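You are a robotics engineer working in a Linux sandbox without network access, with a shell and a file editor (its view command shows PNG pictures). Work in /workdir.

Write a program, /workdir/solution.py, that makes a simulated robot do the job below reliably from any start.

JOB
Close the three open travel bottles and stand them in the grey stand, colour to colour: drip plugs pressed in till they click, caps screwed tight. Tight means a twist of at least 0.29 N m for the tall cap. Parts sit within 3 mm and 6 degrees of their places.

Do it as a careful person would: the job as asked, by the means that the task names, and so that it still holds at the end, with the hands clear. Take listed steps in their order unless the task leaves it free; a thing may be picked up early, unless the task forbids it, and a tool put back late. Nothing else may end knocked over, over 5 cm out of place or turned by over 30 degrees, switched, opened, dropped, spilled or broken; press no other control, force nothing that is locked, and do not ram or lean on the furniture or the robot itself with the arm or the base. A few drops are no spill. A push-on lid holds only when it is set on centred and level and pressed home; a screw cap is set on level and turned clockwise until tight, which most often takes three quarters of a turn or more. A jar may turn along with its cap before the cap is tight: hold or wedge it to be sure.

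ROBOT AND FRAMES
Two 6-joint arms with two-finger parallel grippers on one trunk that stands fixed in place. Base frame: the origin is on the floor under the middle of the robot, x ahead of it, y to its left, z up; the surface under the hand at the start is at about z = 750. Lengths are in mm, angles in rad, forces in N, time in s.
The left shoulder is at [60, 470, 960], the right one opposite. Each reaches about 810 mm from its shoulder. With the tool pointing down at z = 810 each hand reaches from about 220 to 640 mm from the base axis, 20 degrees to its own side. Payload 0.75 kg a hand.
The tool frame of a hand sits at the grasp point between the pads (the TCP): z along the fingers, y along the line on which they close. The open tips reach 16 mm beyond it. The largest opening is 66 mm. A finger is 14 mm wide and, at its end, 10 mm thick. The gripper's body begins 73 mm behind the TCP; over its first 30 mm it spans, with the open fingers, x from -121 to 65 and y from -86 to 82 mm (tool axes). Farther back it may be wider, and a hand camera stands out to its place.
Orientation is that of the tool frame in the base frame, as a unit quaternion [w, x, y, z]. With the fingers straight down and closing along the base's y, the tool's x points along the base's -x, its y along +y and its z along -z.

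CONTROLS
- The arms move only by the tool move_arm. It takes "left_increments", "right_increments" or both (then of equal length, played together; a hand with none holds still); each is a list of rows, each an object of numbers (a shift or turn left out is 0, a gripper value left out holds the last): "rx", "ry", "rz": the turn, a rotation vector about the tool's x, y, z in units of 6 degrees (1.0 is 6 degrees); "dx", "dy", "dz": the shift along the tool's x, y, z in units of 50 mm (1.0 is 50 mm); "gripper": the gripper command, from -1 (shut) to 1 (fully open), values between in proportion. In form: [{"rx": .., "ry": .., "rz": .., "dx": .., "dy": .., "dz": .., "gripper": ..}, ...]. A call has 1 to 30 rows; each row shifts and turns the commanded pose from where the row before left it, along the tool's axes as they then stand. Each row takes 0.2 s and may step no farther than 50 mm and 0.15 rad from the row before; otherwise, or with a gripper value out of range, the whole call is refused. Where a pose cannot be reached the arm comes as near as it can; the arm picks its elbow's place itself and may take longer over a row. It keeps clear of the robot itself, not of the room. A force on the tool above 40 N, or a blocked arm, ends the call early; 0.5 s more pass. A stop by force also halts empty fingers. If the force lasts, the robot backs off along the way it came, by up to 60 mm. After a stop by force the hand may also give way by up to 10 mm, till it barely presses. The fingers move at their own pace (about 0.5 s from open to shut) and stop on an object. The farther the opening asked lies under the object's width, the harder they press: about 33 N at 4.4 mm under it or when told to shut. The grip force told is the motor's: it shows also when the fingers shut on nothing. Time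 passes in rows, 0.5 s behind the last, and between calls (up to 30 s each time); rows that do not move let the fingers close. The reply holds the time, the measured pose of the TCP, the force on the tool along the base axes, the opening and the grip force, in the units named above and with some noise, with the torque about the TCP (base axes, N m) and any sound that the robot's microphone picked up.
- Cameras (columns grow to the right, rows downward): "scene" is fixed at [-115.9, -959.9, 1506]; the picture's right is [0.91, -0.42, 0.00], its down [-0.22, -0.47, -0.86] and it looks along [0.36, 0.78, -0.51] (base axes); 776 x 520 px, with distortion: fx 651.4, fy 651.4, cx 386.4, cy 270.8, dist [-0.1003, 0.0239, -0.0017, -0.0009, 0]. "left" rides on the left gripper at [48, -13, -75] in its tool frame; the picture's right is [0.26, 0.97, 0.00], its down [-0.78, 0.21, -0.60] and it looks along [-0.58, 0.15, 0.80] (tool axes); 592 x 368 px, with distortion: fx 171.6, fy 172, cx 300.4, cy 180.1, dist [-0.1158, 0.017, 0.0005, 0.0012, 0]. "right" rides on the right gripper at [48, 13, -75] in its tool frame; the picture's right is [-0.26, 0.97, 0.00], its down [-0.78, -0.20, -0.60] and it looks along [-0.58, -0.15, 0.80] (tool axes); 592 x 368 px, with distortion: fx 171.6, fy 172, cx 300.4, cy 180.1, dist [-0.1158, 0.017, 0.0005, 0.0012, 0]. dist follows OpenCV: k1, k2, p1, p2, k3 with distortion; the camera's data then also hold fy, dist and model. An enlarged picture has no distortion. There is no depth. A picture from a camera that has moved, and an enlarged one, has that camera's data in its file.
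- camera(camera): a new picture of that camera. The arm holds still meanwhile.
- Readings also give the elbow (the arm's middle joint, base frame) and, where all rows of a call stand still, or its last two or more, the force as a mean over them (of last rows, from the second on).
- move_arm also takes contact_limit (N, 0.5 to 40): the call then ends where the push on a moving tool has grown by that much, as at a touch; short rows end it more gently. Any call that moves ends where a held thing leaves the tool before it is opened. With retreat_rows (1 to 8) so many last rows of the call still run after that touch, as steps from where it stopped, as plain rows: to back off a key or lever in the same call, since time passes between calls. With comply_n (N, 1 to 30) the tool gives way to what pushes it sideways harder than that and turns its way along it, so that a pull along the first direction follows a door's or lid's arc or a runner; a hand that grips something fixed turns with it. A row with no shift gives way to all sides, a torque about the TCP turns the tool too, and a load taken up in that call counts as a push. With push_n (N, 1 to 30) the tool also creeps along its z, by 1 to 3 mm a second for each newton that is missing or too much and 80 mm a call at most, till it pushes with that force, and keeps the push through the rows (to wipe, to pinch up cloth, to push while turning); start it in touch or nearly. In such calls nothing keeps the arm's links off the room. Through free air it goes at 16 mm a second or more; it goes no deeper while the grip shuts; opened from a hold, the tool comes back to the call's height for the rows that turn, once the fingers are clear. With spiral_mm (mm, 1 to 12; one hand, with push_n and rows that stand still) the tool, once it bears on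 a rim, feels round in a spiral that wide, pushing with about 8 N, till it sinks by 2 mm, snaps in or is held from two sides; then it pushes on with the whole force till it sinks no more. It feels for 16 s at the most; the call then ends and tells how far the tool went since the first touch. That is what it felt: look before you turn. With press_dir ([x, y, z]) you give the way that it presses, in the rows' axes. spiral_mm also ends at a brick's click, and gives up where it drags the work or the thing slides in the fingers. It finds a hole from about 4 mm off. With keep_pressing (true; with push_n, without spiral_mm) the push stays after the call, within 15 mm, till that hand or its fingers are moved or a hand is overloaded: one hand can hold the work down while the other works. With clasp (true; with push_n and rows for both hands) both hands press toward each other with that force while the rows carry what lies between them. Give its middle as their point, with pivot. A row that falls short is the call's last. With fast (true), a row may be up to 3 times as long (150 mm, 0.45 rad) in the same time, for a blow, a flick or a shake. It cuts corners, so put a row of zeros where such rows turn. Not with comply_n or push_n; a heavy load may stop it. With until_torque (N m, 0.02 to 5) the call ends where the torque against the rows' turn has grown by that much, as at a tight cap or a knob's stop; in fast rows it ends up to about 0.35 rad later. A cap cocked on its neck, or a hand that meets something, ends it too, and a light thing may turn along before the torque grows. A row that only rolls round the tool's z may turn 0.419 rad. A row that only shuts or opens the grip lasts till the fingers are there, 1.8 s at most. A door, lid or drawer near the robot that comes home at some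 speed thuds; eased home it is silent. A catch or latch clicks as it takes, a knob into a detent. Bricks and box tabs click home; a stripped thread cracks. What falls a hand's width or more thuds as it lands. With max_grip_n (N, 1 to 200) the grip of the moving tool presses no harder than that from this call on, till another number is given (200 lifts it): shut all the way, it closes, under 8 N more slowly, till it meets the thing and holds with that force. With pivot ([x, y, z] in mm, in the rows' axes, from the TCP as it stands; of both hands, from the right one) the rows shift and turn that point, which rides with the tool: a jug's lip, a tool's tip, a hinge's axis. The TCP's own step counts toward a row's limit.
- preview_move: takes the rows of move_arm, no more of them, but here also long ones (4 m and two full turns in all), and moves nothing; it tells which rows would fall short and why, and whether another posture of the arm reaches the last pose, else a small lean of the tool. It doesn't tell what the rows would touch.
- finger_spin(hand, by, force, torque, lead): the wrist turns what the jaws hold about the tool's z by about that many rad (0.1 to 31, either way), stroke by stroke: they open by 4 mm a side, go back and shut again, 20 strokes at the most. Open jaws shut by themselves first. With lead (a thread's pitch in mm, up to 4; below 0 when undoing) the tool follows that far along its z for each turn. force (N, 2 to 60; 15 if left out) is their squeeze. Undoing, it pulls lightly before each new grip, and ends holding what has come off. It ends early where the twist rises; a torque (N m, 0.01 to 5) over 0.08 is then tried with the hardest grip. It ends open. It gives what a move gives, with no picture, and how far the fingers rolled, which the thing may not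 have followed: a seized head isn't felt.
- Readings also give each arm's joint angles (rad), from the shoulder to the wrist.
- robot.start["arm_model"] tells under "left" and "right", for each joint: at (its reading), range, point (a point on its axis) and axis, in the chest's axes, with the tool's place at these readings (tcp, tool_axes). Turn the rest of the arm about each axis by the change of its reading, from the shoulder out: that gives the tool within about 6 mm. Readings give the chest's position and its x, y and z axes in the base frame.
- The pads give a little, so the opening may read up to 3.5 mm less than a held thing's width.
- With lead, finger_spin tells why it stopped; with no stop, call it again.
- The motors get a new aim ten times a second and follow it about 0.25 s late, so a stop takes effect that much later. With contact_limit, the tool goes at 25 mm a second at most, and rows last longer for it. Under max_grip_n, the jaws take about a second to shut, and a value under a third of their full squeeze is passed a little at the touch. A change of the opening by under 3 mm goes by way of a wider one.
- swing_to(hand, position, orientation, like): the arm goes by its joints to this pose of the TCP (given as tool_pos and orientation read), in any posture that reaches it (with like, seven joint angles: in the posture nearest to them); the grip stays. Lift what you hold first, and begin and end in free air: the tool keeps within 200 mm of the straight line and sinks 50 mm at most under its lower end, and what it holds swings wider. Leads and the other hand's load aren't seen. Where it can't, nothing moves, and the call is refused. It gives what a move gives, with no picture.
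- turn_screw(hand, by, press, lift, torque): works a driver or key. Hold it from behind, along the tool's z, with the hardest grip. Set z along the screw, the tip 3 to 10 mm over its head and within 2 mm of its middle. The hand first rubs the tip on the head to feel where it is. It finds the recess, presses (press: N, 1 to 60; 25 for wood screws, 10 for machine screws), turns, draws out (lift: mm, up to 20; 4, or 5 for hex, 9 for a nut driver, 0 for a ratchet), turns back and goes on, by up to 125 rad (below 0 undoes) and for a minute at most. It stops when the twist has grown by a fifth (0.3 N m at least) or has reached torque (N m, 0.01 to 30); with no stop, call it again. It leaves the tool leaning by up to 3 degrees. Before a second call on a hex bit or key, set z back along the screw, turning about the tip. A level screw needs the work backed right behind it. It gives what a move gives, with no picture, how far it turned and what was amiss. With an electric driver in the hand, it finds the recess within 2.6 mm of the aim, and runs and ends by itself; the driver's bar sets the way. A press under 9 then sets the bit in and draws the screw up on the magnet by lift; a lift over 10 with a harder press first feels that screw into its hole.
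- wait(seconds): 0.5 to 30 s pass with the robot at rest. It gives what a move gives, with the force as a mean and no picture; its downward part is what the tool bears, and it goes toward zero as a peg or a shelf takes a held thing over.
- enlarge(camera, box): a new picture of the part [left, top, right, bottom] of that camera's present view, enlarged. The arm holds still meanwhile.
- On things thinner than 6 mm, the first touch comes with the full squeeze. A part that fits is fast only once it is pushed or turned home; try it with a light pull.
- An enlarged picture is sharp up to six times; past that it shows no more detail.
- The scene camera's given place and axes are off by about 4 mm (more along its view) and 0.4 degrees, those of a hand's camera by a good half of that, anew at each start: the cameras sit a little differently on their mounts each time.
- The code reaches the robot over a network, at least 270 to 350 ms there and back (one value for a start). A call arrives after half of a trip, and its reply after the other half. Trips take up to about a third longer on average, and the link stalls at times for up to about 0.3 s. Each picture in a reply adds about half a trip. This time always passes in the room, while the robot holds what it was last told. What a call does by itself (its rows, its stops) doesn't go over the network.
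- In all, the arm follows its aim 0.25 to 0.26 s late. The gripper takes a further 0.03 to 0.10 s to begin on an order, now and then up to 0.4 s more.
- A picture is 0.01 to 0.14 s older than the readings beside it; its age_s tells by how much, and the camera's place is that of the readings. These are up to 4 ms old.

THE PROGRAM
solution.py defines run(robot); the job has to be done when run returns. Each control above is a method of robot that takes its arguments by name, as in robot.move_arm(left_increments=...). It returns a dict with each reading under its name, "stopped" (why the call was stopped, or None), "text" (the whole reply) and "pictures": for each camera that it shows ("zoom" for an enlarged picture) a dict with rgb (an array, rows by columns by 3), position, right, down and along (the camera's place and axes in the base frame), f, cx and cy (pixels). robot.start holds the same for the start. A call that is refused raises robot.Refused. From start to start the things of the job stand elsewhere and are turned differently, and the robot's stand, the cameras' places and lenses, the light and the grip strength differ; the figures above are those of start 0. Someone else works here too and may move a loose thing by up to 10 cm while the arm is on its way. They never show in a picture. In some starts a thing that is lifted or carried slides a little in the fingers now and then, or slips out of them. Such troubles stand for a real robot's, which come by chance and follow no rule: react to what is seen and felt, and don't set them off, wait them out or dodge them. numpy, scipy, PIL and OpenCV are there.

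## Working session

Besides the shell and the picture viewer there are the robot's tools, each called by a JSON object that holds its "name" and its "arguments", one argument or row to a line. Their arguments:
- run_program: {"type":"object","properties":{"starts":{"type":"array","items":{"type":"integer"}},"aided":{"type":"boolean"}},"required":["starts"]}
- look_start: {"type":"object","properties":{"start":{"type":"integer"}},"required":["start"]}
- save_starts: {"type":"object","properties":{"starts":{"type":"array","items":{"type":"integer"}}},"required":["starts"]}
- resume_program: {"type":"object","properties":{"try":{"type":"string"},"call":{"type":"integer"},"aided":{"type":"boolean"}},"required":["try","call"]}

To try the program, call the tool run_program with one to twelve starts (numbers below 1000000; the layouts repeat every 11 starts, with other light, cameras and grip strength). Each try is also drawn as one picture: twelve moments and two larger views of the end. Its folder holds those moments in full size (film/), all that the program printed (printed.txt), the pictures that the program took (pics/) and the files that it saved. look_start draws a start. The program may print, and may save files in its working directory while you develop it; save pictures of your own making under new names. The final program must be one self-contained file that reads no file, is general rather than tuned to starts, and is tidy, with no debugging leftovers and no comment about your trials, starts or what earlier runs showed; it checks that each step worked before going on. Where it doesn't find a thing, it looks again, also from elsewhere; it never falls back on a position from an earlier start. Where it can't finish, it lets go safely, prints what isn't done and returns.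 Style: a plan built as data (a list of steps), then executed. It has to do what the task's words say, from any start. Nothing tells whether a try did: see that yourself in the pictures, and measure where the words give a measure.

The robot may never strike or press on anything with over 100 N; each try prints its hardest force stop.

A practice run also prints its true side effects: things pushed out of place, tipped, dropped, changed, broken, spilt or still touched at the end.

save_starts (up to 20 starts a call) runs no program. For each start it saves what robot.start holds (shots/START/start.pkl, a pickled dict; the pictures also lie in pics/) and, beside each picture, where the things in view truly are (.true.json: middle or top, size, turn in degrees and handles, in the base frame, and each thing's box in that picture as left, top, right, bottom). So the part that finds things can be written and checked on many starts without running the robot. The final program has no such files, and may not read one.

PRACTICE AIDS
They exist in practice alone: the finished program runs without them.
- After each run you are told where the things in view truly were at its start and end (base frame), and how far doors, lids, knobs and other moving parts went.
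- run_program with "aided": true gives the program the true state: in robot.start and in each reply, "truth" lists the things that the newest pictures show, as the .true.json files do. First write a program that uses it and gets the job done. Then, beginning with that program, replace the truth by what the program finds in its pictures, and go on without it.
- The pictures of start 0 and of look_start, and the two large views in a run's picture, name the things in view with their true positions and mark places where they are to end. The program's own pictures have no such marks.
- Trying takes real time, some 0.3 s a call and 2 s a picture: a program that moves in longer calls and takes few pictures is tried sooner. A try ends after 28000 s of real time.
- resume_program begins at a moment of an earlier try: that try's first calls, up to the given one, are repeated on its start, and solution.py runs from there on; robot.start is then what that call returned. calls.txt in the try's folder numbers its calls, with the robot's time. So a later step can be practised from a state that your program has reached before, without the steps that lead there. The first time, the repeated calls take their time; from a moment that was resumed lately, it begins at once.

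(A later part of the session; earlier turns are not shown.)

```bash
cd /workdir/dev; cat p6_grips.py; cat y_debug.py
```

```text
# ---------------------------------------------------------------- choosing grips

LEAST_GAP = 4.0
LIFT = {"bottle": 42.0, "plug": 34.0, "cap": 42.0}
SLANTS = {"bottle": (0, 15, 30, 45, 55, 64, 72), "plug": (0, 15, 30, 42, 52, 66, 72, 78, 90, 105, 117, 135, 155),
          "cap": (0, 15, 30, 45, 60, 75, 90, 110, 135, 160)}
MOST_FITTING_SLANT = {"bottle": 75 * DEG, "plug": 55 * DEG, "cap": 80 * DEG}
RELEASE_LEAN = 23 * DEG
STROKE_STEP = 15 * DEG
NOZZLE_WIDTH, FLANGE_WIDTH = 11.4, 21.0


@dataclass(eq=False)
class Grip:
    """A hold on a part: the tool's slant to the part's axis and its pose in the part's frame."""
    slant: float
    pose: np.ndarray
    opening: float
    width: float

    def on(self, part, turn):
        """The tool's pose when this grip is taken from a side, counted from the lower side."""
        axes = rot_z(bearing(part.axis)) @ rot_y(part.tilt) if part.tilt > 0.2 else turn_onto(UP, part.axis)
        return frame(axes @ rot_z(turn), part.foot) @ self.pose


def grip_at(height, bite, slant, opening, width, flipped=False):
    axes = hand_axes(0, slant, np.pi * flipped)
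    return Grip(slant, frame(axes, UP * height - axes @ [TIP_X, 0, TIP_Z - bite]), opening, width)


@lru_cache(None)
def grips_for(kind):
    """The grips for a kind of part, but for those from which the camera would miss a bottle's band."""
    grips = []
    for degrees, flipped in itertools.product(SLANTS[kind], (False, True)):
        slant = degrees * DEG
        if kind == "bottle":
            measures = (56, 8 + 5 * np.sin(slant), slant, 52, 34)
        elif kind == "cap":
            measures = (21, 8, slant, 46, 27.6)
        elif slant < MOST_FITTING_SLANT["plug"]:
            measures = (10.7 + 4 * np.cos(slant) + 7.3 * np.sin(slant), 4, slant, 28, NOZZLE_WIDTH)
        else:
            measures = (8.8, 5, slant, 38, FLANGE_WIDTH)
        if not flipped or degrees > (60 if kind == "bottle" else 0):
            grips.append(grip_at(*measures, flipped))
    return grips


HOLDING_GRIPS = (grip_at(42, 13, 74 * DEG, 50, 34), grip_at(38, 13, 68 * DEG, 50, 34))
TURNING_GRIPS = tuple(grip_at(23, 7, slant * DEG, 44, 27.6) for slant in (0, 10, 20, 30, 40))


def backed_off(tool, part):
    """The pose from which the open fingers close in on a part, and to which they return."""
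    depth = TIP_Z - carry(inverse(tool), part.points())[:, 2].min()
    return shifted(tool, UP * 8 - tool[:3, 2] * (depth + 12))


def aligned(tool, part, target):
    """The tool's pose that takes a part along to a target's place and axis with the least turn."""
    turn = turn_onto(part.axis, target.axis)
    return frame(turn @ tool[:3, :3], target.middle + turn @ (tool[:3, 3] - part.middle))


def lies_nose_down(part):
    return part.kind == "plug" and part.tilt > 90 * DEG


def strain(path):
    """How awkward postures are: a stretched elbow, a straight wrist, a hand rolled far."""
    _, _, elbow, swivel, wrist, roll = abs(np.array(path)).T
    return (2 * max(0, 0.9 - elbow.min()) + 4 * max(0, 0.45 - wrist.min())
            + 0.2 * swivel.max() ** 2 + 0.07 * roll.max() ** 2)


@dataclass(eq=False)
class Reach:
    """One arm's grip on a part in one pose, the pose above it, and the loose parts in its way."""
    arm: Arm
    grip: Grip
    part: Part
    tool: np.ndarray
    above: np.ndarray
    joints: np.ndarray
    cost: float
    points: np.ndarray = None
    blockers: tuple = ()


@dataclass(eq=False)
class Move:
    """Two reaches that belong together: both ends of a carry, or the holding and the turning hand."""
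    first: Reach
    second: Reach
    cost: float
    sweep: float = 0.0

    @property
    def blockers(self):
        return self.first.blockers + self.second.blockers


@lru_cache(None)
def hands_gap(side, holding, turning, steps):
    """The room between the two hands on one bottle, with one turned by so many steps from the other."""
    other = SIDES[1 - SIDES.index(side)]
    tool = frame(rot_z(steps * STROKE_STEP), UP * (SEAT_HEIGHT["cap"] - THREAD_DEPTH)) @ turning.pose
    return Hand(side, 36).distance(holding.pose, carry(tool, Hand(other, turning.opening).skin)).min()


class Planner:
    """Works out which arm takes a part by which grip, and where a part can be put down meanwhile."""

    BLOCKER_COST, STOPOVER_COST, FAILURE_COST = 5.0, 2.0, 0.6

    def __init__(self, mover):
        self.mover, self.arms, self.room = mover, mover.arms, mover.room
        self.failures = Counter()

    def reach(self, arm, grip, part, turn, lift=0.0):
        """A reach, not yet checked for room, if the arm can close in, back off and lift."""
        tool = grip.on(part, turn)
        if tool[2, 2] > (-0.2 if self.room.is_loose(part) else 0.05) or abs(tool[2, 1]) > 0.45:
            return None
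        path, poses = [], [shifted(tool, UP * lift)] * (lift > 0) + [backed_off(tool, part), tool]
        for pose in poses:
            path.append(arm.true.solve(pose, 0.3))
            if path[-1] is None:
                return None
        wrist = np.array(path)[:, 4]
        if abs(np.diff(path, axis=0)).max() > 0.9 or (wrist.min() < 0.13 and wrist.max() > -0.13):
            return None
        return Reach(arm, grip, part, tool, poses[0], path[0], strain(path) + 2 * tool[2, 1] ** 2
                     + self.FAILURE_COST * self.failures[arm, grip, part.key])

    def has_room(self, reach, poses):
        """Add what the things around cost to a reach; the fingertips may all but touch the table."""
        skin = Hand(reach.arm.side, reach.grip.opening).skin
        reach.points = np.concatenate([carry(pose, skin) for pose in poses])
        tips = np.tile(skin[:, 2] > TIP_Z - 10, len(poses))
        if self.room.fixed_clearance(reach.points + np.outer(tips, UP * 5)) < LEAST_GAP:
            return False
        gaps = self.room.gaps(reach.points + np.outer(tips, UP * 3))
        reach.blockers = tuple(part for part, space in gaps.items() if space < LEAST_GAP)
        reach.cost += self.BLOCKER_COST * len(reach.blockers) + sum(
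            (12 - space) / 8 for space in gaps.values() if LEAST_GAP <= space < 12)
        return all(map(self.room.is_loose, reach.blockers))

    def reaches(self, choices, most_slant=np.pi, least_slant=0.0):
        """The best reach for a part in any of these poses, for each arm and grip that has one."""
        best, kind = {}, choices[0].kind
        grips = [grip for grip in grips_for(kind) if least_slant <= grip.slant < most_slant]
        for key in itertools.product(self.arms.values(), grips):
            found = [self.reach(*key, part, turn, LIFT[kind])
                     for part in choices for turn in np.arange(24) * STROKE_STEP]
            for reach in sorted(filter(None, found), key=lambda reach: reach.cost):
                if key in best and reach.cost >= best[key].cost:
                    break
                back = backed_off(reach.tool, reach.part)
                poses = [reach.above, reach.tool, blend(reach.tool, back, 0.5), back]
                if self.has_room(reach, poses) and (key not in best or reach.cost < best[key].cost):
                    best[key] = reach
        return best

    def link(self, here, there):
        """The cheapest move with one grip for both ends and a way between them, or None."""
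        moves = []
        for first, second in ((here[key], there[key]) for key in here if key in there):
            lean = max(angle_between(reach.tool[:3, 2], -UP) for reach in (first, second))
            wrist_flips = first.joints[4] * second.joints[4] < 0
            moves.append(Move(first, second, first.cost + second.cost + (lean / 0.95) ** 2 + wrist_flips))
        for move in sorted(moves, key=lambda move: move.cost)[:8]:
            first, load = move.first, move.first.part.moved(inverse(move.first.tool))
            if move.blockers or self.mover.route(first.arm, first.joints, move.second.joints,
                                                 first.grip.width, load, alone=True) is not None:
                return move
        return None

    def free_spots(self, part, keep_clear=np.zeros((0, 3))):
        """Level spots away from other things, handy for the arms and not far from the part."""
        room, rated = self.room, []
        low = keep_clear[keep_clear[:, 2] < BOARD_Z + part.length + 25]
        for along, sideways in itertools.product(range(-260, 261, 20), range(-190, 131, 20)):
            spot = room.stand.centre + rot_z(room.stand.heading) @ [along, sideways, 0]
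            spot[2] = room.level_at(spot)
            space = min([90] + [norm((other.middle - spot)[:2]) for other in room.parts.values()])
            if (space > 55 and norm(spot - part.middle) > 35 and spot[0] > 300 and room.is_flat(spot, 24)
                    and room.fixed_clearance(spot + circle(12) * 30 + UP * 12) > 5
                    and not (np.linalg.norm((low - spot)[:, :2], axis=1) < 34).any()):
                stretch = min(arm.distance_to(spot) for arm in self.arms.values())
                rated.append((norm(spot - part.middle) / 400 + max(0, stretch - 480) / 50 - space / 60, spot))
        spots = []
        for _, spot in sorted(rated, key=lambda pair: pair[0]):
            if all(norm(spot - other) > 70 for other in spots):
                spots.append(spot)
        return spots

    def stopovers(self, part, spots):
        """Poses in which a part could be left on free spots: standing, or lying with its top toward an arm."""
        for spot in () if lies_nose_down(part) else spots[:5]:
            yield resting(*part.key, spot, spot[2])
        for turn, spot in itertools.product((180, 130, 230, 80, 280), spots[:3]) if part.tilt > 45 * DEG else ():
            heading = min(self.arms.values(), key=lambda arm: arm.distance_to(spot)).heading_to(spot)
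            yield resting(*part.key, spot, spot[2], LYING_TILT[part.kind], heading + turn * DEG)

    def goals(self, part, spots):
        """Reaches for a part's seat; a lying plug is first stood on the table, where it rights itself."""
        if lies_nose_down(part):
            return self.reaches([resting(*part.key, spot, spot[2], RELEASE_LEAN, bearing(way))
                                 for spot in spots[:4] for way in circle(12)], 80 * DEG, 60 * DEG)
        return self.reaches([self.room.seat(*part.key)], MOST_FITTING_SLANT[part.kind])

    def toward_seat(self, part):
        """The move that takes a part to its seat, or to a spot from which that is easier."""
        with self.room.without(part):
            spots = self.free_spots(part)
            here, there = self.reaches([part]), self.goals(part, spots)
            best = self.link(here, there)
            least = best.cost if best else np.inf
            for stop in self.stopovers(part, spots) if least > 3.5 else ():
                via = self.reaches([stop])
                first = self.link(here, via)
                second = first and self.link(via, there)
                if second and first.cost + second.cost + self.STOPOVER_COST < least:
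                    best, least = first, first.cost + second.cost + self.STOPOVER_COST
                    if second.cost < 3 and first.second.cost < 1.5:
                        break
        if best is None:
            raise Setback(f"no grip brings {part} to its place")
        return best

    def regrip(self, part):
        """The easiest reach from above for a part where it is."""
        with self.room.without(part):
            found = self.reaches([part], MOST_FITTING_SLANT[part.kind]).values()
        if not any(not reach.blockers for reach in found):
            raise Setback(f"no grip reaches {part}")
        return min((reach for reach in found if not reach.blockers), key=lambda reach: reach.cost + reach.grip.slant)

    def aside(self, part, keep_clear):
        """A move that takes a part out of the way of the points."""
        with self.room.without(part):
            here, moves = self.reaches([part]), []
            for stop in self.stopovers(part, self.free_spots(part, keep_clear)):
                moves += filter(None, [self.link(here, self.reaches([stop]))])
                if len(moves) > 2:
                    break
        if not moves:
            raise Setback(f"{part} is in the way and cannot be moved")
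        return min(moves, key=lambda move: move.cost)

    def around(self, arm, grip, part):
        """The reaches with room for a grip on a standing part, by their number of steps round it."""
        with self.room.without(part):
            found = {k: self.reach(arm, grip, part, k * STROKE_STEP) for k in range(24)}
            return {k: reach for k, reach in found.items()
                    if reach and self.has_room(reach, [reach.above, blend(reach.above, reach.tool, 0.5), reach.tool])}

    def screwing(self, bottle, cap):
        """One hand's hold on the bottle and the other's clockwise stroke on the cap."""
        moves = []
        for holder in self.arms.values():
            worker = self.mover.other(holder)
            holds = [item for grip in HOLDING_GRIPS for item in self.around(holder, grip, bottle.stood_up()).items()]
            for turns in (self.around(worker, grip, cap.stood_up()) for grip in TURNING_GRIPS):
                for (side, hold), start in itertools.product(holds, turns):
                    stroke, space = [], 18.0
                    while len(stroke) < 7 and (start - len(stroke)) % 24 in turns:
                        turn = turns[(start - len(stroke)) % 24]
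                        space = min(space, hands_gap(holder.side, hold.grip, turn.grip, (start - len(stroke) - side) % 24))
                        stroke.append(turn)
                        if len(stroke) > 2 and space > 7:
                            sweep = (len(stroke) - 1) * STROKE_STEP
                            cost = hold.cost + max(t.cost for t in stroke) + turn.grip.slant * 2 + 2 / sweep - space / 7
                            moves.append((Move(hold, stroke[0], cost, sweep), stroke[:]))
        for move, stroke in sorted(moves, key=lambda pair: pair[0].cost):
            holder, worker = move.first.arm, move.second.arm
            path, held = [worker.solve(turn.tool) for turn in stroke], holder.solve(move.first.tool)
            if steady(path, 0.6) and all(gap_to_arm(body_points(worker, q, 44), holder, held, 36) > 6 for q in path):
                return move
        raise Setback(f"the two hands find no room together at {bottle}")


import pickle, time, traceback, functools, builtins
np.set_printoptions(suppress=True,precision=1,linewidth=250)
LOG=[]; G={}; _F=open('debug.txt','w')
def dbg(*a): builtins.print(f"[{G['robot'].n} {G['robot'].t:.0f}]",*a,file=_F,flush=True)
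def print(*a): builtins.print(*a); dbg('PRINT',*a)
_init=View.__init__
def _vi(self,picture):
    _init(self,picture); self.raw=picture['rgb']; self.call=G['robot'].n
View.__init__=_vi
def pack(view):
    return dict(jpg=cv2.imencode('.jpg',np.ascontiguousarray(view.raw),[1,95,cv2.IMWRITE_JPEG_SAMPLING_FACTOR,cv2.IMWRITE_JPEG_SAMPLING_FACTOR_444])[1],focal=view.focal,middle=view.middle,dist=view.dist,told=view.told,pose=view.pose,tool=view.tool,call=view.call)
def packs(sights): return [dict(view=pack(s.view),covers=s.covers,drift=s.drift) for s in sights]
def save(): pickle.dump(LOG,open('log.pkl','wb'))
class Spy:
    def __init__(s,r): s.r=r; s.start=r.start; s.Refused=r.Refused; s.n=0; s.t=0; s.truth=r.start.get('truth',[])
    def note(s,r):
        s.t=r.get('time',s.t)
        if r.get('pictures') and r.get('truth'): s.truth=r['truth']; to_true(np.zeros(3))
        if r.get('heard') or r.get('stopped'): dbg('   >>',r.get('heard') or '',r.get('stopped') or '')
    def __getattr__(s,k):
        f=getattr(s.r,k)
        def g(**kw):
            s.n+=1
            try: r=f(**kw)
            except s.Refused as e: s.n-=1; dbg('   >> REFUSED',k,e,{a:np.round(b,2) for a,b in kw.items() if a in('like','position')},[a.joints.round(2).tolist() for a in G['job'].arms.values()]); raise
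            s.note(r); return r
        return g
def truth_of(part):
    ts=[t for t in G['robot'].truth if (part.colour+'-banded' if part.kind=='bottle' else 'drip plug' if part.kind=='plug' else 'tall cap') in t['name']]
    return min(ts,key=lambda t:norm(t['centre']-to_true(part.middle))) if ts else None
def to_true(p):
    t=[t for t in G['robot'].truth if t['name']=='bottle stand']
    if t and 'stand' not in G: G['stand']=np.array(t[0]['centre'][:2]+[STAND_Z],float)
    if 'stand' not in G or G.get('job') is None or G['job'].room is None: return p
    return G['stand']+rot_z(np.pi/2)@G['job'].room.stand.local(p)
def versus(part):
    t=truth_of(part); s=f'{part} at {part.middle} tilt {part.tilt/DEG:.1f} az {bearing(part.axis)/DEG:.0f}'
    return s if t is None else s+f" | err {to_true(part.middle)-t['centre']} tilt {t['tilt']} yaw {t['yaw']:.0f}"
def pk(p): return None if p is None else (p.kind,p.colour,p.pose)
def around(owner,name):
    def deco(f):
        old=getattr(owner,name); setattr(owner,name,lambda *a,**k:f(old,*a,**k))
    return deco
_rec=recognise
def recognise(kinds,colour,spot,floor,sights):
    part,score=_rec(kinds,colour,spot,floor,sights)
    dbg(f'  rec {spot} {score:.2f} n={len(sights)}',versus(part))
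    LOG.append(dict(tag='rec',kinds=kinds,colour=colour,spot=spot,floor=floor,sights=packs(sights),pose=part.pose,kind=part.kind,score=score,truth=truth_of(part),mid=to_true(part.middle)))
    return part,score
@around(Eyes,'overview')
def _(old,self):
    o=old(self); LOG.append(dict(tag='overview',sights=packs([s for s,a in o]),stand=(self.room.stand.centre,self.room.stand.heading),parts=[pk(p) for p in self.room.parts.values()])); return o
@around(Eyes,'search')
def _(old,self,wanted):
    wanted=list(wanted); dbg('SEARCH',wanted if len(wanted)<9 else 'all'); old(self,wanted)
    for k in wanted: dbg('   found',versus(self.room.parts[k]) if k in self.room.parts else f'NOT {k}')
@around(Eyes,'calibrate')
def _(old,self,arm):
    old(self,arm)
    dbg(arm.side,'n',len(arm.sightings),'zero',arm.true.zero*1000,'mount',gap(arm.told_mount,arm.mount)[:3],'err',np.array([norm(carry(arm.true.pose(j)@arm.mount@inverse(p),c)-c) for j,p,c,w in arm.sightings]))
@around(Eyes,'fit_from')
def _(old,self,arm,part,*a,**k):
    seen,sight=old(self,arm,part,*a,**k)
    dbg(f'  fit {arm.side[0]} {sight.share:.2f}',f'NONE {versus(part)}' if seen is None else f'd {seen.middle-part.middle} {versus(seen)}')
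    LOG.append(dict(tag='fit',side=arm.side,sight=packs([sight])[0],prior=pk(part),seen=pk(seen),share=sight.share,truth=truth_of(seen or part),mid=to_true((seen or part).middle),width=arm.width))
    return seen,sight
_fp=fit_part
def fit_part(part,sights,*a,**k):
    r=_fp(part,sights,*a,**k); G.setdefault('fits',[]).append(sights[0].share); G['sight']=sights[0]; return r
@around(Eyes,'check_load')
def _(old,self,arm):
    before=arm.load; G['fits']=[]; old(self,arm); v=G['sight'].view
    dbg(f'  load {max(G["fits"]):.2f}/{len(G["fits"])} dfoot {arm.load.foot-before.foot} dtilt {angle_between(arm.load.axis,before.axis)/DEG:.1f} w {arm.width}',versus(arm.load.moved(v.tool)))
    LOG.append(dict(tag='load',side=arm.side,sight=packs([G['sight']])[0],prior=pk(before.moved(v.tool)),seen=pk(arm.load.moved(v.tool)),share=max(G['fits']),truth=truth_of(arm.load.moved(v.tool)),mid=to_true(arm.load.moved(v.tool).middle),width=arm.width))
@around(Eyes,'find_seat')
def _(old,self,arm,*a):
    s=old(self,arm,*a); dbg('  seat',s.foot,'stand',self.room.stand.centre[:2],round(self.room.stand.heading/DEG,1)); return s
@around(Arm,'follow')
def _(old,self,path,learn=0.5,push=0.0):
    try: return old(self,path,learn,push)
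    finally:
        e=gap(self.true.pose(path[-1]),self.pose); r=self.reply; o='left' if self.side=='right' else 'right'
        LOG.append(dict(tag='follow',side=self.side,call=G['robot'].n,target=path[-1],joints=self.joints,aim=self.aim,way=self.way.copy(),trim=self.trim,n=len(path),learn=learn,push=push,err=e))
        if G.get('verbose'): dbg(f'      go {self.side[0]} n{len(path)} z {self.pose[2,3]:.1f} e {e[:3]} {e[3:]/DEG} F {self.force}'+(f' push {push} M {self.moment[2]:.2f} other {r[o+"_moment"][2]:.2f} Fo {r[o+"_wrist_force"]}' if push else ''))
@around(Arm,'shut')
def _(old,self):
    old(self); dbg('    shut',self.side[0],self.width,self.reply[self.side+'_gripper_force'])
for _n in ('close_in','line_up','sink','press','screw','let_go','put_down'):
    @around(Handler,_n)
    def _(old,self,*a,_n=_n):
        v=G.get('verbose'); G['verbose']=True; dbg('  go ',_n)
        try:
            r=old(self,*a)
            if _n=='screw': dbg('   screw ->',round(r/DEG))
            if _n in('line_up','sink','press'): dbg('  ',_n,'-> rise',round(a[0].carried.rise,1),'F',a[0].force,'off',(a[0].carried.foot-carry(a[1],a[0].load.foot))[:2] if len(a)>1 else '')
            return r
        finally: G['verbose']=v
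for _n in ('toward_seat','aside','screwing'):
    @around(Planner,_n)
    def _(old,self,*a,_n=_n):
        m=old(self,*a); f,s=m.first,m.second
        dbg(f"PLAN {_n} {f.part} {f.arm.side} g{f.grip.slant/DEG:.0f}{'f' if f.grip.pose[1,1]<0 else ''} lean {np.arccos(-f.tool[2,2])/DEG:.0f} hd {bearing(f.tool[:3,2])/DEG:.0f} c {f.cost:.1f}+{s.cost:.1f} to {s.part.foot} g{s.grip.slant/DEG:.0f} sweep {m.sweep/DEG:.0f}",[str(b) for b in m.blockers]); return m
@around(Job,'attempt')
def _(old,self,step):
    G['job']=self; dbg('STEP',step); r=old(self,step); save(); return r
_run=run
def run(robot):
    robot=G['robot']=Spy(robot)
    try: _run(robot)
    except Exception: print(traceback.format_exc())
    finally: save()
@around(Arm,'swing')
def _(old,self,joints):
    n=self.rows_played; d=abs(joints-self.joints).max(); r=old(self,joints)
    dbg('     swing',self.side[0],'ok' if r else 'REFUSED',n,f'd {d:.2f}',self.pose[:3,3],self.load or ''); return r
```

```bash
cd /workdir/dev; cat p2c_shapes.py p1_geometry.py
```

```text
# ---------------------------------------------------------------- shapes of the parts and the hands

# Each part is a stack of convex pieces, given by heights over its foot and radii.
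PROFILES = {
    "bottle": (((0, 17.5), (68, 17.5), (78, 11.3)), ((78, 11.3), (92, 11.3))),
    "plug": (((0, 8.4), (1.1, 9.15), (8, 9.15)), ((8, 11.15), (9.5, 11.15)), ((9.5, 6.5), (18.5, 6.5), (23, 2.6))),
    "cap": (((0, 14.45), (31.3, 14.45), (32.8, 13.15)),),
}
RIMS = {"bottle": (), "plug": ((1, 9.5, 11.15), (2, 23, 2.6)), "cap": ((0, 32.8, 13.15),)}
SEAT_DEPTH = {"bottle": 20.0, "plug": 8.0, "cap": 12.5}
BAND = (39.3, 59.3, 17.55)
MOUTH = (91.2, 11.1)
HOLE_FLOOR_Z = 762.0
SEAT_HEIGHT = {"bottle": 0.0, "plug": 84.0, "cap": 81.0}
THREAD_DEPTH = 3.8


@lru_cache(None)
def solids_of(kind, count=36):
    return [np.concatenate([circle(count) * radius + UP * height for height, radius in piece])
            for piece in PROFILES[kind]]


@dataclass(eq=False)
class Part:
    kind: str
    colour: str
    pose: np.ndarray

    def __str__(self):
        return f"the {self.colour} {self.kind}"

    @property
    def key(self):
        return self.kind, self.colour

    @property
    def length(self):
        return PROFILES[self.kind][-1][-1][0]

    @property
    def foot(self):
        return self.pose[:3, 3]

    @property
    def axis(self):
        return self.pose[:3, 2]

    @property
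    def middle(self):
        return self.foot + self.axis * self.length / 2

    @property
    def tilt(self):
        return angle_between(self.axis, UP)

    @property
    def rise(self):
        """How far the foot is above the height that it has in its place."""
        return self.foot[2] - HOLE_FLOOR_Z - SEAT_HEIGHT[self.kind]

    def points(self):
        return carry(self.pose, np.concatenate(solids_of(self.kind, 12)))

    def moved(self, change):
        return replace(self, pose=change @ self.pose)

    def shifted(self, shift):
        return replace(self, pose=shifted(self.pose, shift))

    def set_on(self, floor):
        return self.shifted(UP * (floor - self.points()[:, 2].min()))

    def stood_up(self):
        return replace(self, pose=upright(self.middle - UP * self.length / 2))

    def righted(self):
        """The part once it has rocked back onto its foot, unless it leans too far for that."""
        foot = np.r_[self.foot[:2], self.points()[:, 2].min()]
        return replace(self, pose=upright(foot)) if self.tilt < 35 * DEG else self

    def turned_over(self):
        return replace(self, pose=self.pose @ frame(rot_y(np.pi), UP * self.length))

    def distance(self, points):
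        offset = points - self.foot
        height = offset @ self.axis
        radius = np.sqrt(np.maximum((offset ** 2).sum(1) - height ** 2, 0))
        return np.min([beyond(radius - max(r for _, r in piece),
                              np.maximum(piece[0][0] - height, height - piece[-1][0]))
                       for piece in PROFILES[self.kind]], 0)


def upright(foot):
    return frame(np.eye(3), foot)


def beyond(*excesses):
    """Distance from a box or a cylinder, from how far a point lies beyond each of its bounds."""
    excesses = np.array(excesses)
    return np.sqrt((np.maximum(excesses, 0) ** 2).sum(0)) + np.minimum(excesses.max(0), 0)


def block(xs, ys, zs):
    return np.array(list(itertools.product(xs, ys, zs)), float)


def skin_of(corners, spacing):
    """Points all over the surface of a convex solid."""
    hull = ConvexHull(corners)
    points = [corners]
    for a, b, c in corners[hull.simplices]:
        count = int(max(norm(b - a), norm(c - a), norm(c - b)) / spacing * 2) + 1
        points.append([a + (b - a) * i / count + (c - a) * j / count
                       for i in range(count + 1) for j in range(count + 1 - i)])
    points = np.concatenate(points)
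    first = np.unique(np.round(points / spacing), axis=0, return_index=True)[1]
    return np.r_[corners, points[first]]


@lru_cache(None)
class Hand:
    """The shape of a gripper at one opening, in the tool's frame."""

    FINGER = ((TIP_Z, 5.2, 2.5), (-20, 17.5, 18), (-50, 26, 28), (-73, 26, 36))
    CAMERA_BOX = ((-102, -88), (-121, -103), (-114, -118), (-72, -140), (-30, -140), (-30, -100))

    def __init__(self, side, opening):
        eye_y = -13 if side == "left" else 13
        fingers = [np.array([[TIP_X + x * breadth, way * (opening / 2 + y), z]
                             for z, breadth, thickness in self.FINGER
                             for x in (-1, 1) for y in (0, thickness)]) for way in (-1, 1)]
        body = [block((-32, 32), (-84, 82), (-73, -110)),
                np.r_[circle(8) * 14 + [52, eye_y, -76], circle(8) * 14 + [52, eye_y, -90],
                      [[52, eye_y, -68]], block([30], (eye_y - 8, eye_y + 8), (-80, -105))],
                np.array([[x, y, z] for x, z in self.CAMERA_BOX for y in (-26, 26)], float),
                np.r_[circle(8) * 35 - UP * 110, circle(8) * 35 - UP * 225]]
        self.faces = [np.unique(ConvexHull(piece).equations.round(4), axis=0) for piece in fingers + body]
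        self.skin = np.concatenate([skin_of(piece, 8.0) for piece in fingers]
                                   + [skin_of(piece, 14.0) for piece in body])

    def distance(self, pose, points):
        local = carry(inverse(pose), points)
        return np.min([(local @ face[:, :3].T + face[:, 3]).max(1) for face in self.faces], 0)


# ---------------------------------------------------------------- the room

class Room:
    """What is known to stand on the table. Boxes are given along and across the stand."""

    BOARD = ((-220, 200), (-160, 90), BOARD_Z)
    BOXES = (BOARD, ((-95, 95), (-31, 31), STAND_Z), ((-104, 104), (-40, 40), 767.0),
             ((-1000, -400), (-400, 150), 875.0), ((400, 1000), (-400, 150), 790.0))
    RING_HOLDERS = ((-136, 5), (-183, -34), (-183, 46))
    LEAFLET_GAP, LEAFLET_SLOPE = 228.0, 0.35
    PLATFORM, ARM_BASE = (123.0, 845.0), (108.0, 935.0)

    def __init__(self, stand, chains):
        self.stand, self.chains = stand, chains
        self.parts, self.borrowed = {}, {}
        self.plugged = set()
        self.surveyed = False
        self.leaflet_gap = self.LEAFLET_GAP

    def note(self, part):
        self.parts[part.key] = part
        self.leaflet_gap = max(self.leaflet_gap, 35 - self.stand.local(part.middle)[1])

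    def forget(self, part):
        self.parts.pop(part.key, None)

    @contextmanager
    def without(self, part):
        self.forget(part)
        try:
            yield
        finally:
            self.note(part)

    def level_at(self, point):
        along, sideways, _ = self.stand.local(point)
        (a0, a1), (s0, s1), top = self.BOARD
        return top if a0 < along < a1 and s0 < sideways < s1 else TABLE_Z

    def is_flat(self, point, radius):
        return len({self.level_at(point + way * radius) for way in circle(8)}) == 1

    def is_loose(self, part):
        along, sideways, _ = self.stand.local(part.middle)
        return abs(along) > 95 or abs(sideways) > 31

    def at_rest(self, part):
        """A part that is seen on level ground, set exactly on it."""
        floor = self.level_at(part.middle)
        if self.is_loose(part) and self.is_flat(part.middle, 18) and part.points()[:, 2].min() < floor + 3:
            return (part.stood_up() if part.tilt < 8 * DEG else part).set_on(floor)
        return part

    def hole(self, colour):
        """The hole for a bottle, which may be a borrowed one while the bottle is being closed."""
        return self.stand.hole(self.borrowed.get(colour, colour))

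    def seat(self, kind, colour):
        """A part as it sits when it has been put in its place."""
        foot = np.r_[self.hole(colour)[:2], HOLE_FLOOR_Z]
        bottle = self.parts.get(("bottle", colour))
        if kind != "bottle" and bottle is not None and not self.is_loose(bottle):
            foot[:2] = bottle.middle[:2]
        return Part(kind, colour, upright(foot + UP * SEAT_HEIGHT[kind]))

    def is_in_line(self, part):
        """Whether a part stands upright over its hole."""
        return norm((part.foot - self.hole(part.colour))[:2]) < 6.5 and part.tilt < 6 * DEG

    def is_in_neck(self, plug):
        offset = norm((plug.foot - self.seat(*plug.key).foot)[:2])
        return offset < 9 and plug.tilt < 25 * DEG and -7 < plug.rise < 12

    def is_seated(self, part):
        return self.is_in_line(part) and -7 < part.rise < (2.5 if part.kind == "plug" else 4.5)

    def is_closed(self, part):
        """Whether the bottle that a part belongs to has something in or on its neck."""
        return part.colour in self.plugged or not self.is_loose(part) and any(
            other.colour == part.colour and other.kind != "bottle" and not self.is_loose(other)
            for other in self.parts.values())

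    def robot_clearance(self, points):
        """The least distance of the points from the robot's platform and the feet of its arms."""
        left, right = (chain.shoulder for chain in self.chains)
        ahead, aside, _ = ((points - (left + right) / 2) @ rot_z(bearing(left - right) - np.pi / 2)).T
        (front, deck), (radius, top) = self.PLATFORM, self.ARM_BASE
        if ahead.min() > front + 25:
            return 25.0
        from_foot = np.hypot(ahead, abs(aside) - norm(left - right) / 2)
        return min(beyond(ahead - front, points[:, 2] - deck).min(),
                   beyond(from_foot - radius, points[:, 2] - top).min())

    def fixed_clearance(self, points):
        """The least distance of the points from the furniture, counted up to 25 mm."""
        along, sideways, _ = self.stand.local(points).T
        z = points[:, 2]
        floor = TABLE_Z if self.surveyed else 860.0
        leaflet = self.leaflet_gap + self.LEAFLET_SLOPE * (z - TABLE_Z) + sideways
        least = min(25.0, z.min() - floor, leaflet.min(), self.robot_clearance(points))
        for (a0, a1), (s0, s1), top in self.BOXES:
            low = z < top + 25
            if low.any():
                a, s = along[low], sideways[low]
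                least = min(least, beyond(np.maximum(a0 - a, a - a1), np.maximum(s0 - s, s - s1), z[low] - top).min())
        low = z < 780
        for a, s in self.RING_HOLDERS if low.any() else ():
            least = min(least, beyond(np.hypot(along[low] - a, sideways[low] - s) - 13, z[low] - 766).min())
        return least

    def gaps(self, points):
        """The distances of the points from the parts near them."""
        gaps = {}
        for part in self.parts.values():
            near = points[(abs(points - part.middle) < part.length / 2 + 30).all(1)]
            if len(near):
                gaps[part] = part.distance(near).min()
        return gaps

    def clearance(self, points):
        return min([self.fixed_clearance(points), *self.gaps(points).values()])
"""Close three travel bottles (drip plug, then screw cap) and stand them in their stand.

Lengths are in mm, angles in rad and poses are 4 x 4 matrices, unless a name says otherwise.
"""
import copy
import itertools
from collections import Counter
from contextlib import contextmanager
from dataclasses import dataclass, replace
from functools import lru_cache

import cv2
import numpy as np
from scipy.ndimage import map_coordinates
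from scipy.optimize import least_squares
from scipy.spatial import ConvexHull
from scipy.spatial.transform import Rotation

SIDES = ("left", "right")
COLOURS = ("blue", "pink", "green")
UP = np.array([0.0, 0.0, 1.0])
DEG = np.pi / 180

TABLE_Z = 750.0
BOARD_Z = 756.0
STAND_Z = 782.0
HOLE_OFFSET = {"blue": 60.0, "pink": 0.0, "green": -60.0}
RING_RADII = (19.0, 25.0)


class Setback(Exception):
    """A step did not work out; it may be tried again from what is seen then."""


# ---------------------------------------------------------------- geometry

def norm(vector):
    return float(np.linalg.norm(vector))


def unit(vectors):
    vectors = np.asarray(vectors, float)
    return vectors / np.maximum(np.linalg.norm(vectors, axis=-1, keepdims=True), 1e-9)


def rot(vector):
    return cv2.Rodrigues(np.asarray(vector, float))[0]


def rot_y(angle):
    c, s = np.cos(angle), np.sin(angle)
    return np.array([[c, 0, s], [0, 1, 0], [-s, 0, c]])


def rot_z(angle):
    c, s = np.cos(angle), np.sin(angle)
    return np.array([[c, -s, 0], [s, c, 0], [0, 0, 1]])


def turn_of(matrix):
    return Rotation.from_matrix(matrix[:3, :3]).as_rotvec()


def angle_between(a, b):
    return float(np.arctan2(norm(np.cross(a, b)), np.dot(a, b)))


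def turn_onto(a, b):
    """The smallest rotation that takes direction a to direction b."""
    return rot(unit(np.cross(a, b)) * angle_between(a, b))


def wrap(angle):
    return (angle + np.pi) % (2 * np.pi) - np.pi


def bearing(vector):
    return float(np.arctan2(vector[1], vector[0]))


def level(angle):
    return np.array([np.cos(angle), np.sin(angle), 0.0])


def across(axis):
    """Two unit vectors square to an axis and to each other."""
    first = unit(np.cross(axis, [1, 0, 0] if abs(axis[0]) < 0.8 else [0, 1, 0]))
    return first, np.cross(axis, first)


def frame(rotation, position):
    pose = np.eye(4)
    pose[:3, :3], pose[:3, 3] = rotation, position
    return pose


def inverse(pose):
    return frame(pose[:3, :3].T, -pose[:3, :3].T @ pose[:3, 3])


def carry(pose, points):
    return np.asarray(points) @ pose[:3, :3].T + pose[:3, 3]


def shifted(pose, shift):
    return frame(pose[:3, :3], pose[:3, 3] + shift)


def nudge(six):
    """A small pose change given as a shift and a rotation vector."""
    return frame(rot(six[3:]), six[:3])


def gap(pose, target):
    """Shift and rotation vector from one pose to another, in the axes they are given in."""
    return np.r_[target[:3, 3] - pose[:3, 3], turn_of(target[:3, :3] @ pose[:3, :3].T)]


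def blend(pose, target, share):
    step = gap(pose, target) * share
    return frame(rot(step[3:]) @ pose[:3, :3], pose[:3, 3] + step[:3])


def hand_axes(heading, lean=0.0, roll=0.0):
    """Tool axes with the fingers down, swung by `lean` toward `heading`, then rolled."""
    return rot_z(heading) @ rot_y(np.pi - lean) @ rot_z(roll)


# ---------------------------------------------------------------- kinematics

class Chain:
    """Closed-form kinematics of one arm, built from the robot's own description of it."""

    JOINTS = [0, 1, 3, 4, 5, 6]

    def __init__(self, model, chest):
        at = np.array(model["at"])[self.JOINTS]
        points = np.array(model["point"])[self.JOINTS]
        upper = points[2] - points[1]
        self.limits = np.array(model["range"])[self.JOINTS]
        self.sign = np.sign(model["axis"][0][2])
        self.upper = norm(upper)
        self.fore = norm(points[4] - points[2])
        self.hand = norm(model["tcp"] - points[4])
        self.kink = np.arccos(upper[2] / self.upper) - at[1]
        self.base = chest @ frame(np.eye(3), points[1])
        self.zero = np.zeros(6)
        self.twist = np.eye(3)
        axes = chest[:3, :3] @ np.array(model["tool_axes"]).T
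        self.twist = rot_z(turn_of(self.pose(at)[:3, :3].T @ axes)[2])

    @property
    def shoulder(self):
        return self.base[:3, 3]

    def links(self, joints):
        """The elbow, the wrist and the tool's pose."""
        q = joints + self.zero
        plane = self.base[:3, :3] @ rot_z(self.sign * q[0])
        elbow = self.shoulder + plane @ rot_y(q[1] + self.kink)[:, 2] * self.upper
        fore = plane @ rot_y(q[1] + q[2])
        wrist = elbow + fore[:, 2] * self.fore
        tool = fore @ rot_z(self.sign * q[3]) @ rot_y(q[4]) @ rot_z(self.sign * q[5]) @ self.twist
        return elbow, wrist, frame(tool, wrist + tool[:, 2] * self.hand)

    def pose(self, joints):
        return self.links(joints)[2]

    def jacobian(self, joints):
        here = self.pose(joints)
        return np.array([gap(here, self.pose(joints + step)) / 1e-4 for step in np.eye(6) * 1e-4]).T

    def solve(self, pose, least_bend=0.2):
        """Joints for a pose with the elbow up and the forearm unflipped, or None."""
        local = inverse(self.base) @ pose
        wrist = local[:3, 3] - local[:3, 2] * self.hand
        cosine = (wrist @ wrist - self.upper ** 2 - self.fore ** 2) / (2 * self.upper * self.fore)
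        if not -0.8 < cosine < np.cos(least_bend):
            return None
        bend = np.arccos(cosine)
        heading = bearing(wrist)
        lean = np.arctan2(np.hypot(*wrist[:2]), wrist[2]) - np.arctan2(
            self.fore * np.sin(bend), self.upper + self.fore * cosine)
        rest = (rot_z(heading) @ rot_y(lean + bend)).T @ local[:3, :3] @ self.twist.T
        swivel = (np.arctan2(rest[1, 2], rest[0, 2]) + np.pi / 2) % np.pi - np.pi / 2
        rest = rot_z(-swivel) @ rest
        pitch = np.arctan2(rest[0, 2], rest[2, 2])
        roll = np.arctan2(rest[1, 0], rest[1, 1])
        q = np.array([self.sign * heading, lean - self.kink, bend + self.kink,
                      self.sign * swivel, pitch, self.sign * roll]) - self.zero
        inside = (q > self.limits[:, 0] + 0.04) & (q < self.limits[:, 1] - 0.04)
        return q if inside.all() else None
```

```bash
cd /workdir/dev; cat p2a_vision.py p2b_outline.py; cat h4.py f1.py; ls ../runs | tail -15
```

```text
# ---------------------------------------------------------------- pictures

TINT_WEIGHTS = {"blue": (-1.0, 0.0, 1.0), "pink": (1.0, -2.0, 1.0), "green": (-1.0, 2.0, -1.0)}
TINT_LEVEL = {"blue": 0.09, "pink": 0.09, "green": 0.15}


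class View:
    """A picture with its lens, the camera pose that came with it and the corrected pose."""

    def __init__(self, picture):
        self.rgb = cv2.GaussianBlur(np.asarray(picture["rgb"], np.float32), (0, 0), 0.7)
        self.size = np.array(self.rgb.shape[1::-1], float)
        self.focal = np.array([picture["f"], picture.get("fy", picture["f"])], float)
        self.middle = np.array([picture["cx"], picture["cy"]], float)
        self.dist = np.array(picture.get("dist", np.zeros(5)), float)
        axes = np.array([picture["right"], picture["down"], picture["along"]], float).T
        self.told = frame(Rotation.from_matrix(axes).as_matrix(), picture["position"])
        self.pose = self.told
        self.tool = None
        self.layers = {channel: self.rgb[..., channel] for channel in range(3)}

    @property
    def eye(self):
        return self.pose[:3, 3]

    def project(self, points, pose=None):
        """Pixels of points; those far outside the lens's field come out far outside the picture."""
        pose = self.pose if pose is None else pose
        local = (np.asarray(points) - pose[:3, 3]) @ pose[:3, :3]
        depth = np.maximum(local[..., 2], 1.0)
        x, y = local[..., 0] / depth, local[..., 1] / depth
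        if self.dist.any():
            k1, k2, p1, p2, k3 = self.dist
            r2 = np.minimum(x * x + y * y, 7.0)
            gain = 1 + r2 * (k1 + r2 * (k2 + r2 * k3))
            xy = np.clip(x * y, -4, 4)
            x, y = (x * gain + 2 * p1 * xy + p2 * (r2 + 2 * np.minimum(x * x, r2)),
                    y * gain + 2 * p2 * xy + p1 * (r2 + 2 * np.minimum(y * y, r2)))
        return np.stack([x, y], -1) * self.focal + self.middle

    def rays(self, pixels):
        plain = (np.asarray(pixels, float) - self.middle) / self.focal
        if self.dist.any():
            criteria = (cv2.TERM_CRITERIA_COUNT, 30, 0)
            plain = cv2.undistortPointsIter(plain.reshape(-1, 1, 2), np.eye(3), self.dist,
                                            None, None, criteria).reshape(plain.shape)
        return unit(np.concatenate([plain, np.ones_like(plain[..., :1])], -1) @ self.pose[:3, :3].T)

    def on_level(self, pixels, height):
        rays = self.rays(pixels)
        return self.eye + rays * ((height - self.eye[2]) / np.minimum(rays[..., 2:], -1e-3))

    def shows(self, pixels, margin=0.0):
        return ((pixels >= margin) & (pixels <= self.size - 1 - margin)).all(-1)

    def scale(self, point):
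        """Pixels to the millimetre at a point."""
        sides = across(unit(point - self.eye))
        return float(np.mean([norm(self.project(point + s) - self.project(point)) for s in sides]))

    def layer(self, name):
        """A channel by its number, a colour's strength regardless of shade, or the "light"."""
        if name not in self.layers:
            total = self.rgb.sum(-1)
            self.layers[name] = (total / 3 if name == "light"
                                 else self.rgb @ np.float32(TINT_WEIGHTS[name]) / (total + 40))
        return self.layers[name]

    def mask(self, colour):
        return self.layer(colour) > TINT_LEVEL[colour]

    def sample(self, name, pixels, outside=np.nan):
        where = [pixels[..., 1], pixels[..., 0]]
        return map_coordinates(self.layer(name), where, order=1, cval=outside)

    def is_black(self, pixels):
        """Where the picture shows the robot's own black parts."""
        tint = np.max([self.sample(c, pixels, 0) / TINT_LEVEL[c] for c in COLOURS], 0)
        return (self.sample("light", pixels, 0) < 42) & (tint < 1)


def profiles(view, name, pixels, normals, span):
    steps = np.arange(-span - 1.5, span + 1.6, 0.5)
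    return steps, view.sample(name, pixels[:, None] + steps[:, None] * normals[:, None])


def peaks(steps, response):
    """The sub-pixel place and the height of each row's greatest value."""
    response = np.nan_to_num(response, nan=-1.0)
    rows = np.arange(len(response))
    best = np.clip(response.argmax(1), 1, response.shape[1] - 2)
    before, top, after = (response[rows, best + k] for k in (-1, 0, 1))
    fine = np.clip((before - after) / (2 * np.minimum(before - 2 * top + after, -1e-6)), -1, 1)
    return steps[best] + fine * 0.5, top


def colour_edges(view, colour, pixels, normals, span):
    """Where a colour ends along outward normals, and which of these edges are usable."""
    steps, values = profiles(view, colour, pixels, normals, span)
    offset, fall = peaks(steps[3:-3], values[:, :-6] - values[:, 6:])
    edges = pixels + normals * offset[:, None]
    inside = view.sample(colour, edges - 2 * normals, 0) > 0.8 * TINT_LEVEL[colour]
    return edges, (fall > 0.45 * TINT_LEVEL[colour]) & inside


def sharp_edges(view, pixels, normals, span):
    """Where the picture changes most along the normals, and whether that stands out."""
    steps = np.arange(-span - 1.5, span + 1.6, 0.5)
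    places = pixels[:, None] + steps[:, None] * normals[:, None]
    values = np.stack([view.sample(channel, places) for channel in range(3)], -1)
    change = np.linalg.norm(values[:, 4:] - values[:, :-4], axis=-1)
    offset, step = peaks(steps[2:-2], change / np.sqrt(values[:, 2:-2].mean(-1) + 20))
    return pixels + normals * offset[:, None], (step > 0.7) & (abs(offset) < span)


def robust_fit(residuals, guess, sigma, width, rounds=4):
    """Gauss-Newton with Cauchy weights of that width and a prior about zero; also the curvature."""
    x = np.array(guess, float)
    steps = np.diag(np.minimum(sigma, 1.0) * 1e-3)
    for _ in range(rounds):
        error = residuals(x)
        slope = np.array([(residuals(x + s) - error) / s.sum() for s in steps]).T
        weight = 1 / (1 + (error / width) ** 2) / (3 * width) ** 2
        curvature = slope.T @ (slope * weight[:, None])
        x -= np.linalg.solve(curvature + np.diag(sigma ** -2.0),
                             slope.T @ (weight * error) + x / sigma ** 2)
    return x, curvature


def circle(count):
    angles = np.arange(count) * 2 * np.pi / count
    return np.c_[np.cos(angles), np.sin(angles), np.zeros(count)]


def loop_normals(view, points, outward, pose=None):
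    """Pixels of a closed loop of points, with the normals that point the outward way."""
    pixels = view.project(points, pose)
    tangent = np.roll(pixels, -1, 0) - np.roll(pixels, 1, 0)
    normals = unit(tangent[:, ::-1] * [1, -1])
    side = ((view.project(points + 0.1 * outward, pose) - pixels) * normals).sum(1)
    return pixels, normals * np.sign(side)[:, None]


# ---------------------------------------------------------------- the stand

@dataclass
class Stand:
    centre: np.ndarray
    heading: float

    def hole(self, colour):
        return self.centre + level(self.heading) * HOLE_OFFSET[colour]

    def local(self, points):
        return (np.asarray(points) - self.centre) @ rot_z(self.heading)


def spot_stand(view, around, reach):
    """The best match for the three rings in a top view of the picture, and its score (0 to 1)."""
    cell = 2.5
    ticks = np.arange(-reach - 90, reach + 90, cell)
    ground = np.stack(np.meshgrid(around[0] + ticks, around[1] + ticks, [STAND_Z]), -1)[:, :, 0]
    pixels = view.project(ground).astype(np.float32)
    radius = np.hypot(*np.meshgrid(np.arange(-14, 15), np.arange(-14, 15))) * cell
    ring, blank = (radius > 18.5) & (radius < 25.5), (radius < 14) | ((radius > 29) & (radius < 35))
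    kernel = np.float32(ring / ring.sum() - blank / blank.sum())
    match = {}
    for colour in COLOURS:
        top = cv2.remap(np.float32(view.mask(colour)), pixels, None, cv2.INTER_LINEAR)
        match[colour] = cv2.dilate(cv2.filter2D(top, -1, kernel), np.ones((3, 3)))
    best = (-1.0, None)
    for heading in np.arange(0, 360, 3) * DEG:
        total = 0
        for colour in COLOURS:
            shift = np.c_[np.eye(2), -level(heading)[:2] * HOLE_OFFSET[colour] / cell]
            total = total + cv2.warpAffine(match[colour], shift, match[colour].shape) / 3
        total = cv2.GaussianBlur(total, (0, 0), 1)
        where = np.unravel_index(total.argmax(), total.shape)
        if total[where] > best[0]:
            best = (float(total[where]), Stand(ground[where].astype(float), heading))
    return best[1], best[0]


def fit_to_stand(view, stand, start, sigma):
    """Move the camera till the stand's rings lie on their picture.

    Returns the camera's pose, the curvature of the fit and the share of the rings that was seen.
    """
    ring = circle(60)
    pivot = frame(np.eye(3), stand.centre)

    def camera(x):
        return pivot @ nudge(x) @ inverse(pivot) @ start

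    x, scale = np.zeros(6), view.scale(stand.centre)
    for slack in (5.0, 4.0, 2.5, 1.5, 1.0, 1.0):
        span = max(2.0, slack * scale)
        found = []
        for colour, (radius, way) in itertools.product(COLOURS, zip(RING_RADII, (-1, 1))):
            points = stand.hole(colour) + ring * radius
            pixels, normals = loop_normals(view, points, ring * way, camera(x))
            edges, usable = colour_edges(view, colour, pixels, normals, span)
            found.append(np.c_[points, edges, normals][usable])
        points, edges, normals = np.split(np.concatenate(found), [3, 5], 1)

        def misfit(x):
            return ((view.project(points, camera(x)) - edges) * normals).sum(1)

        x, curvature = robust_fit(misfit, x, np.array(sigma), max(0.4, span / 8))
    return camera(x), curvature, (abs(misfit(x)) < max(0.8, 0.35 * scale)).sum() / (6 * len(ring))


def stand_as_seen(stand, seen):
    """The change of a camera's pose that makes a stand seen at one place lie at another."""
    return frame(rot_z(stand.heading), stand.centre) @ inverse(frame(rot_z(seen.heading), seen.centre))


def moved_stand(stand, change):
    return Stand(np.r_[carry(change, stand.centre)[:2], STAND_Z], stand.heading + turn_of(change)[2])


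def settle_stand(view, rough):
    """The stand's place on its level, fitted finely to one picture."""
    pose, _, _ = fit_to_stand(view, rough, view.pose, [20, 20, 0.01, 1e-4, 1e-4, 0.1])
    return moved_stand(rough, view.pose @ inverse(pose))


# ---------------------------------------------------------------- outlines of solids

def hull_of(view, points, pose=None):
    """The corners of a convex solid's outline: their places, their pixels, the sides' normals."""
    pixels = view.project(points, pose)
    order = cv2.convexHull(np.float32(pixels), returnPoints=False)[:, 0]
    points, pixels = points[order], pixels[order]
    sides = np.roll(pixels, -1, 0) - pixels
    return points, pixels, unit(sides[:, ::-1] * [1, -1])


def depth_in(hull, pixels):
    """How far inside a convex outline pixels lie; below zero they are outside."""
    _, corners, normals = hull
    return ((corners * normals).sum(1) - pixels @ normals.T).min(-1)


def outline(view, solids, count=90, pose=None):
    """Points along the joint outline of convex solids, with their pixels and outward normals."""
    hulls = [hull_of(view, solid, pose) for solid in solids]
    lengths = [np.r_[0, np.cumsum(np.linalg.norm(np.roll(h[1], -1, 0) - h[1], axis=1))] for h in hulls]
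    step = max(max(run[-1] for run in lengths) / count, 0.7)
    found = []
    for hull, run in zip(hulls, lengths):
        corners, _, normals = hull
        at = np.arange(step / 2, run[-1], step)
        side = np.searchsorted(run, at) - 1
        share = ((at - run[side]) / (run[side + 1] - run[side]))[:, None]
        points = corners[side] * (1 - share) + np.roll(corners, -1, 0)[side] * share
        pixels = view.project(points, pose)
        free = view.shows(pixels, 2)
        for other in hulls:
            if other is not hull:
                free &= depth_in(other, pixels) < -0.3
        found.append(np.c_[points, pixels, normals[side]][free])
    return np.split(np.concatenate(found), [3, 5], 1)


# ---------------------------------------------------------------- the fingers in the picture

TIP_X, TIP_Z = 2.9, 16.5
PADS = np.array([TIP_X, 0, TIP_Z - 4])
FINGER_END = ((0.0, 5.1, 0.15, 1.75), (-40.0, 13.3, 2.0, 19.0))
FINGER_ROOT = (FINGER_END[1], (-80.0, 24.0, 2.0, 34.0))


def finger_solids(width, sections=FINGER_END):
    """Both fingers in the tool's frame; a section is depth, half breadth, inner and outer face."""
    return [np.array([[TIP_X + x * half, way * (width / 2 + y), TIP_Z + depth]
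                      for depth, half, *faces in sections for x in (-1, 1) for y in faces])
            for way in (-1, 1)]


def fit_fingers(view, width):
    """How far the camera sits from its assumed place on the hand, or None if that is unclear."""
    mount = inverse(view.tool) @ view.pose
    scale = view.scale(carry(view.tool, [0, 0, TIP_Z]))
    shift = np.zeros(3)
    for slack in (9.0, 6.0, 4.0, 2.5, 1.5, 1.0, 1.0):
        span = max(2.0, slack * scale)
        points, pixels, normals = outline(view, finger_solids(width), 240, shifted(mount, shift))
        steps, light = profiles(view, "light", pixels, normals, span)
        offset, rise = peaks(steps[3:-3], (light[:, 6:] - light[:, :-6]) / (light[:, 6:] + light[:, :-6] + 30))
        edges = pixels + normals * offset[:, None]
        near_tip = points[:, 2] > TIP_Z - 22
        weight = np.where(points[:, 2] > TIP_Z - 4, 1.0, 0.4) * (rise > 0.1) * near_tip

        def misfit(shift):
            return ((view.project(points, shifted(mount, shift)) - edges) * normals).sum(1) * weight

        shift, _ = robust_fit(misfit, shift, np.full(3, 4.0), max(0.3, span / 6))
    good = (abs(misfit(shift)) < 0.8) & (weight > 0)
    return shift if good.sum() > 0.55 * near_tip.sum() else None
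exec(open('d1.py').read().split("def sim")[0])
def state(run,call):
    L=loadlog(run); o=[e for e in L if e['tag']=='overview' and e['sights'][0]['view']['call']<=call][-1]
    arms={k:Arm(r,k) for k in SIDES}; room=Room(Stand(*o['stand']),[a.true for a in arms.values()]); room.surveyed=True
    for p in o['parts']: room.note(Part(*p))
    for side,a in arms.items():
        e=[e for e in L if e['tag']=='follow' and e['side']==side][-1]
        z=[l for l in open(f'/workdir/runs/{run}/debug.txt') if f'{side} n ' in l and 'zero' in l][0]
        a.true.zero=np.array(z.split('zero [')[1].split(']')[0].split(),float)/1000
        vs=[s['view'] for e in L if e['tag']=='overview' for s in [e['sights'][SIDES.index(side)]]]
        v=vs[0]; q=a.told.solve(v['told']@inverse(a.told_mount),0.1); a.true.base=v['tool']@inverse(a.true.pose(q))@a.true.base
        a.joints=a.rest.copy()
    return room,arms,Planner(Mover(arms,room))
if __name__=='__main__':
  for run,call,c in(('014_start15',285,'green'),('014_start17',585,'blue')):
    room,arms,P=state(run,call)
    print(run,[a.true.shoulder for a in arms.values()],arms['left'].true.upper,arms['left'].true.fore,arms['left'].true.hand)
    for p in room.parts.values(): print('  ',p,p.middle.round(),round(p.tilt/DEG))
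    b,cap=room.parts['bottle',c],room.parts['cap',c]
    for a in arms.values():
        for g in HOLDING_GRIPS:
            with room.without(b):
                for k in range(24):
                    x=P.reach(a,g,b.stood_up(),k*STROKE_STEP)
                    if x: print(a.side,round(g.slant/DEG),k,P.has_room(x,[x.above,blend(x.above,x.tool,.5),x.tool]),round(room.fixed_clearance(x.points),1),[str(p) for p in x.blockers],round(x.cost,1))
        print(a.side,[sorted(P.around(a,g,cap.stood_up())) for g in TURNING_GRIPS])
    try: print(desc(P.screwing(b,cap)))
    except Setback as e: print(e)
from off import *
run=sys.argv[1]; calls=[int(c) for c in sys.argv[2:]]
L=loadlog(run); ims=[]
for e in L:
    if e['tag'] in('fit','load') and e['sight']['view']['call'] in calls:
        s=unpacks([e['sight']])[0]; v=s.view
        im=draw(v,Part(*e['prior']),col=(255,0,0))
        if e['seen']: draw(v,Part(*e['seen']),im)
        for h in s.covers:
            cv2.polylines(im,[np.int32(h[1]).reshape(-1,1,2)],True,(0,255,255),1)
        cv2.putText(im,f"{v.d['call']} {e['share']:.2f}",(5,20),0,0.7,(255,255,255),2)
        ims.append(fitsize(im))
sheet(ims,2)
014_start19
014_start20
014_start21
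015_start23
015_start24
015_start25
015_start26
015_start28
015_start29
015_start31
015_start32
015_start36
015_start40
015_start42
015_start43
```

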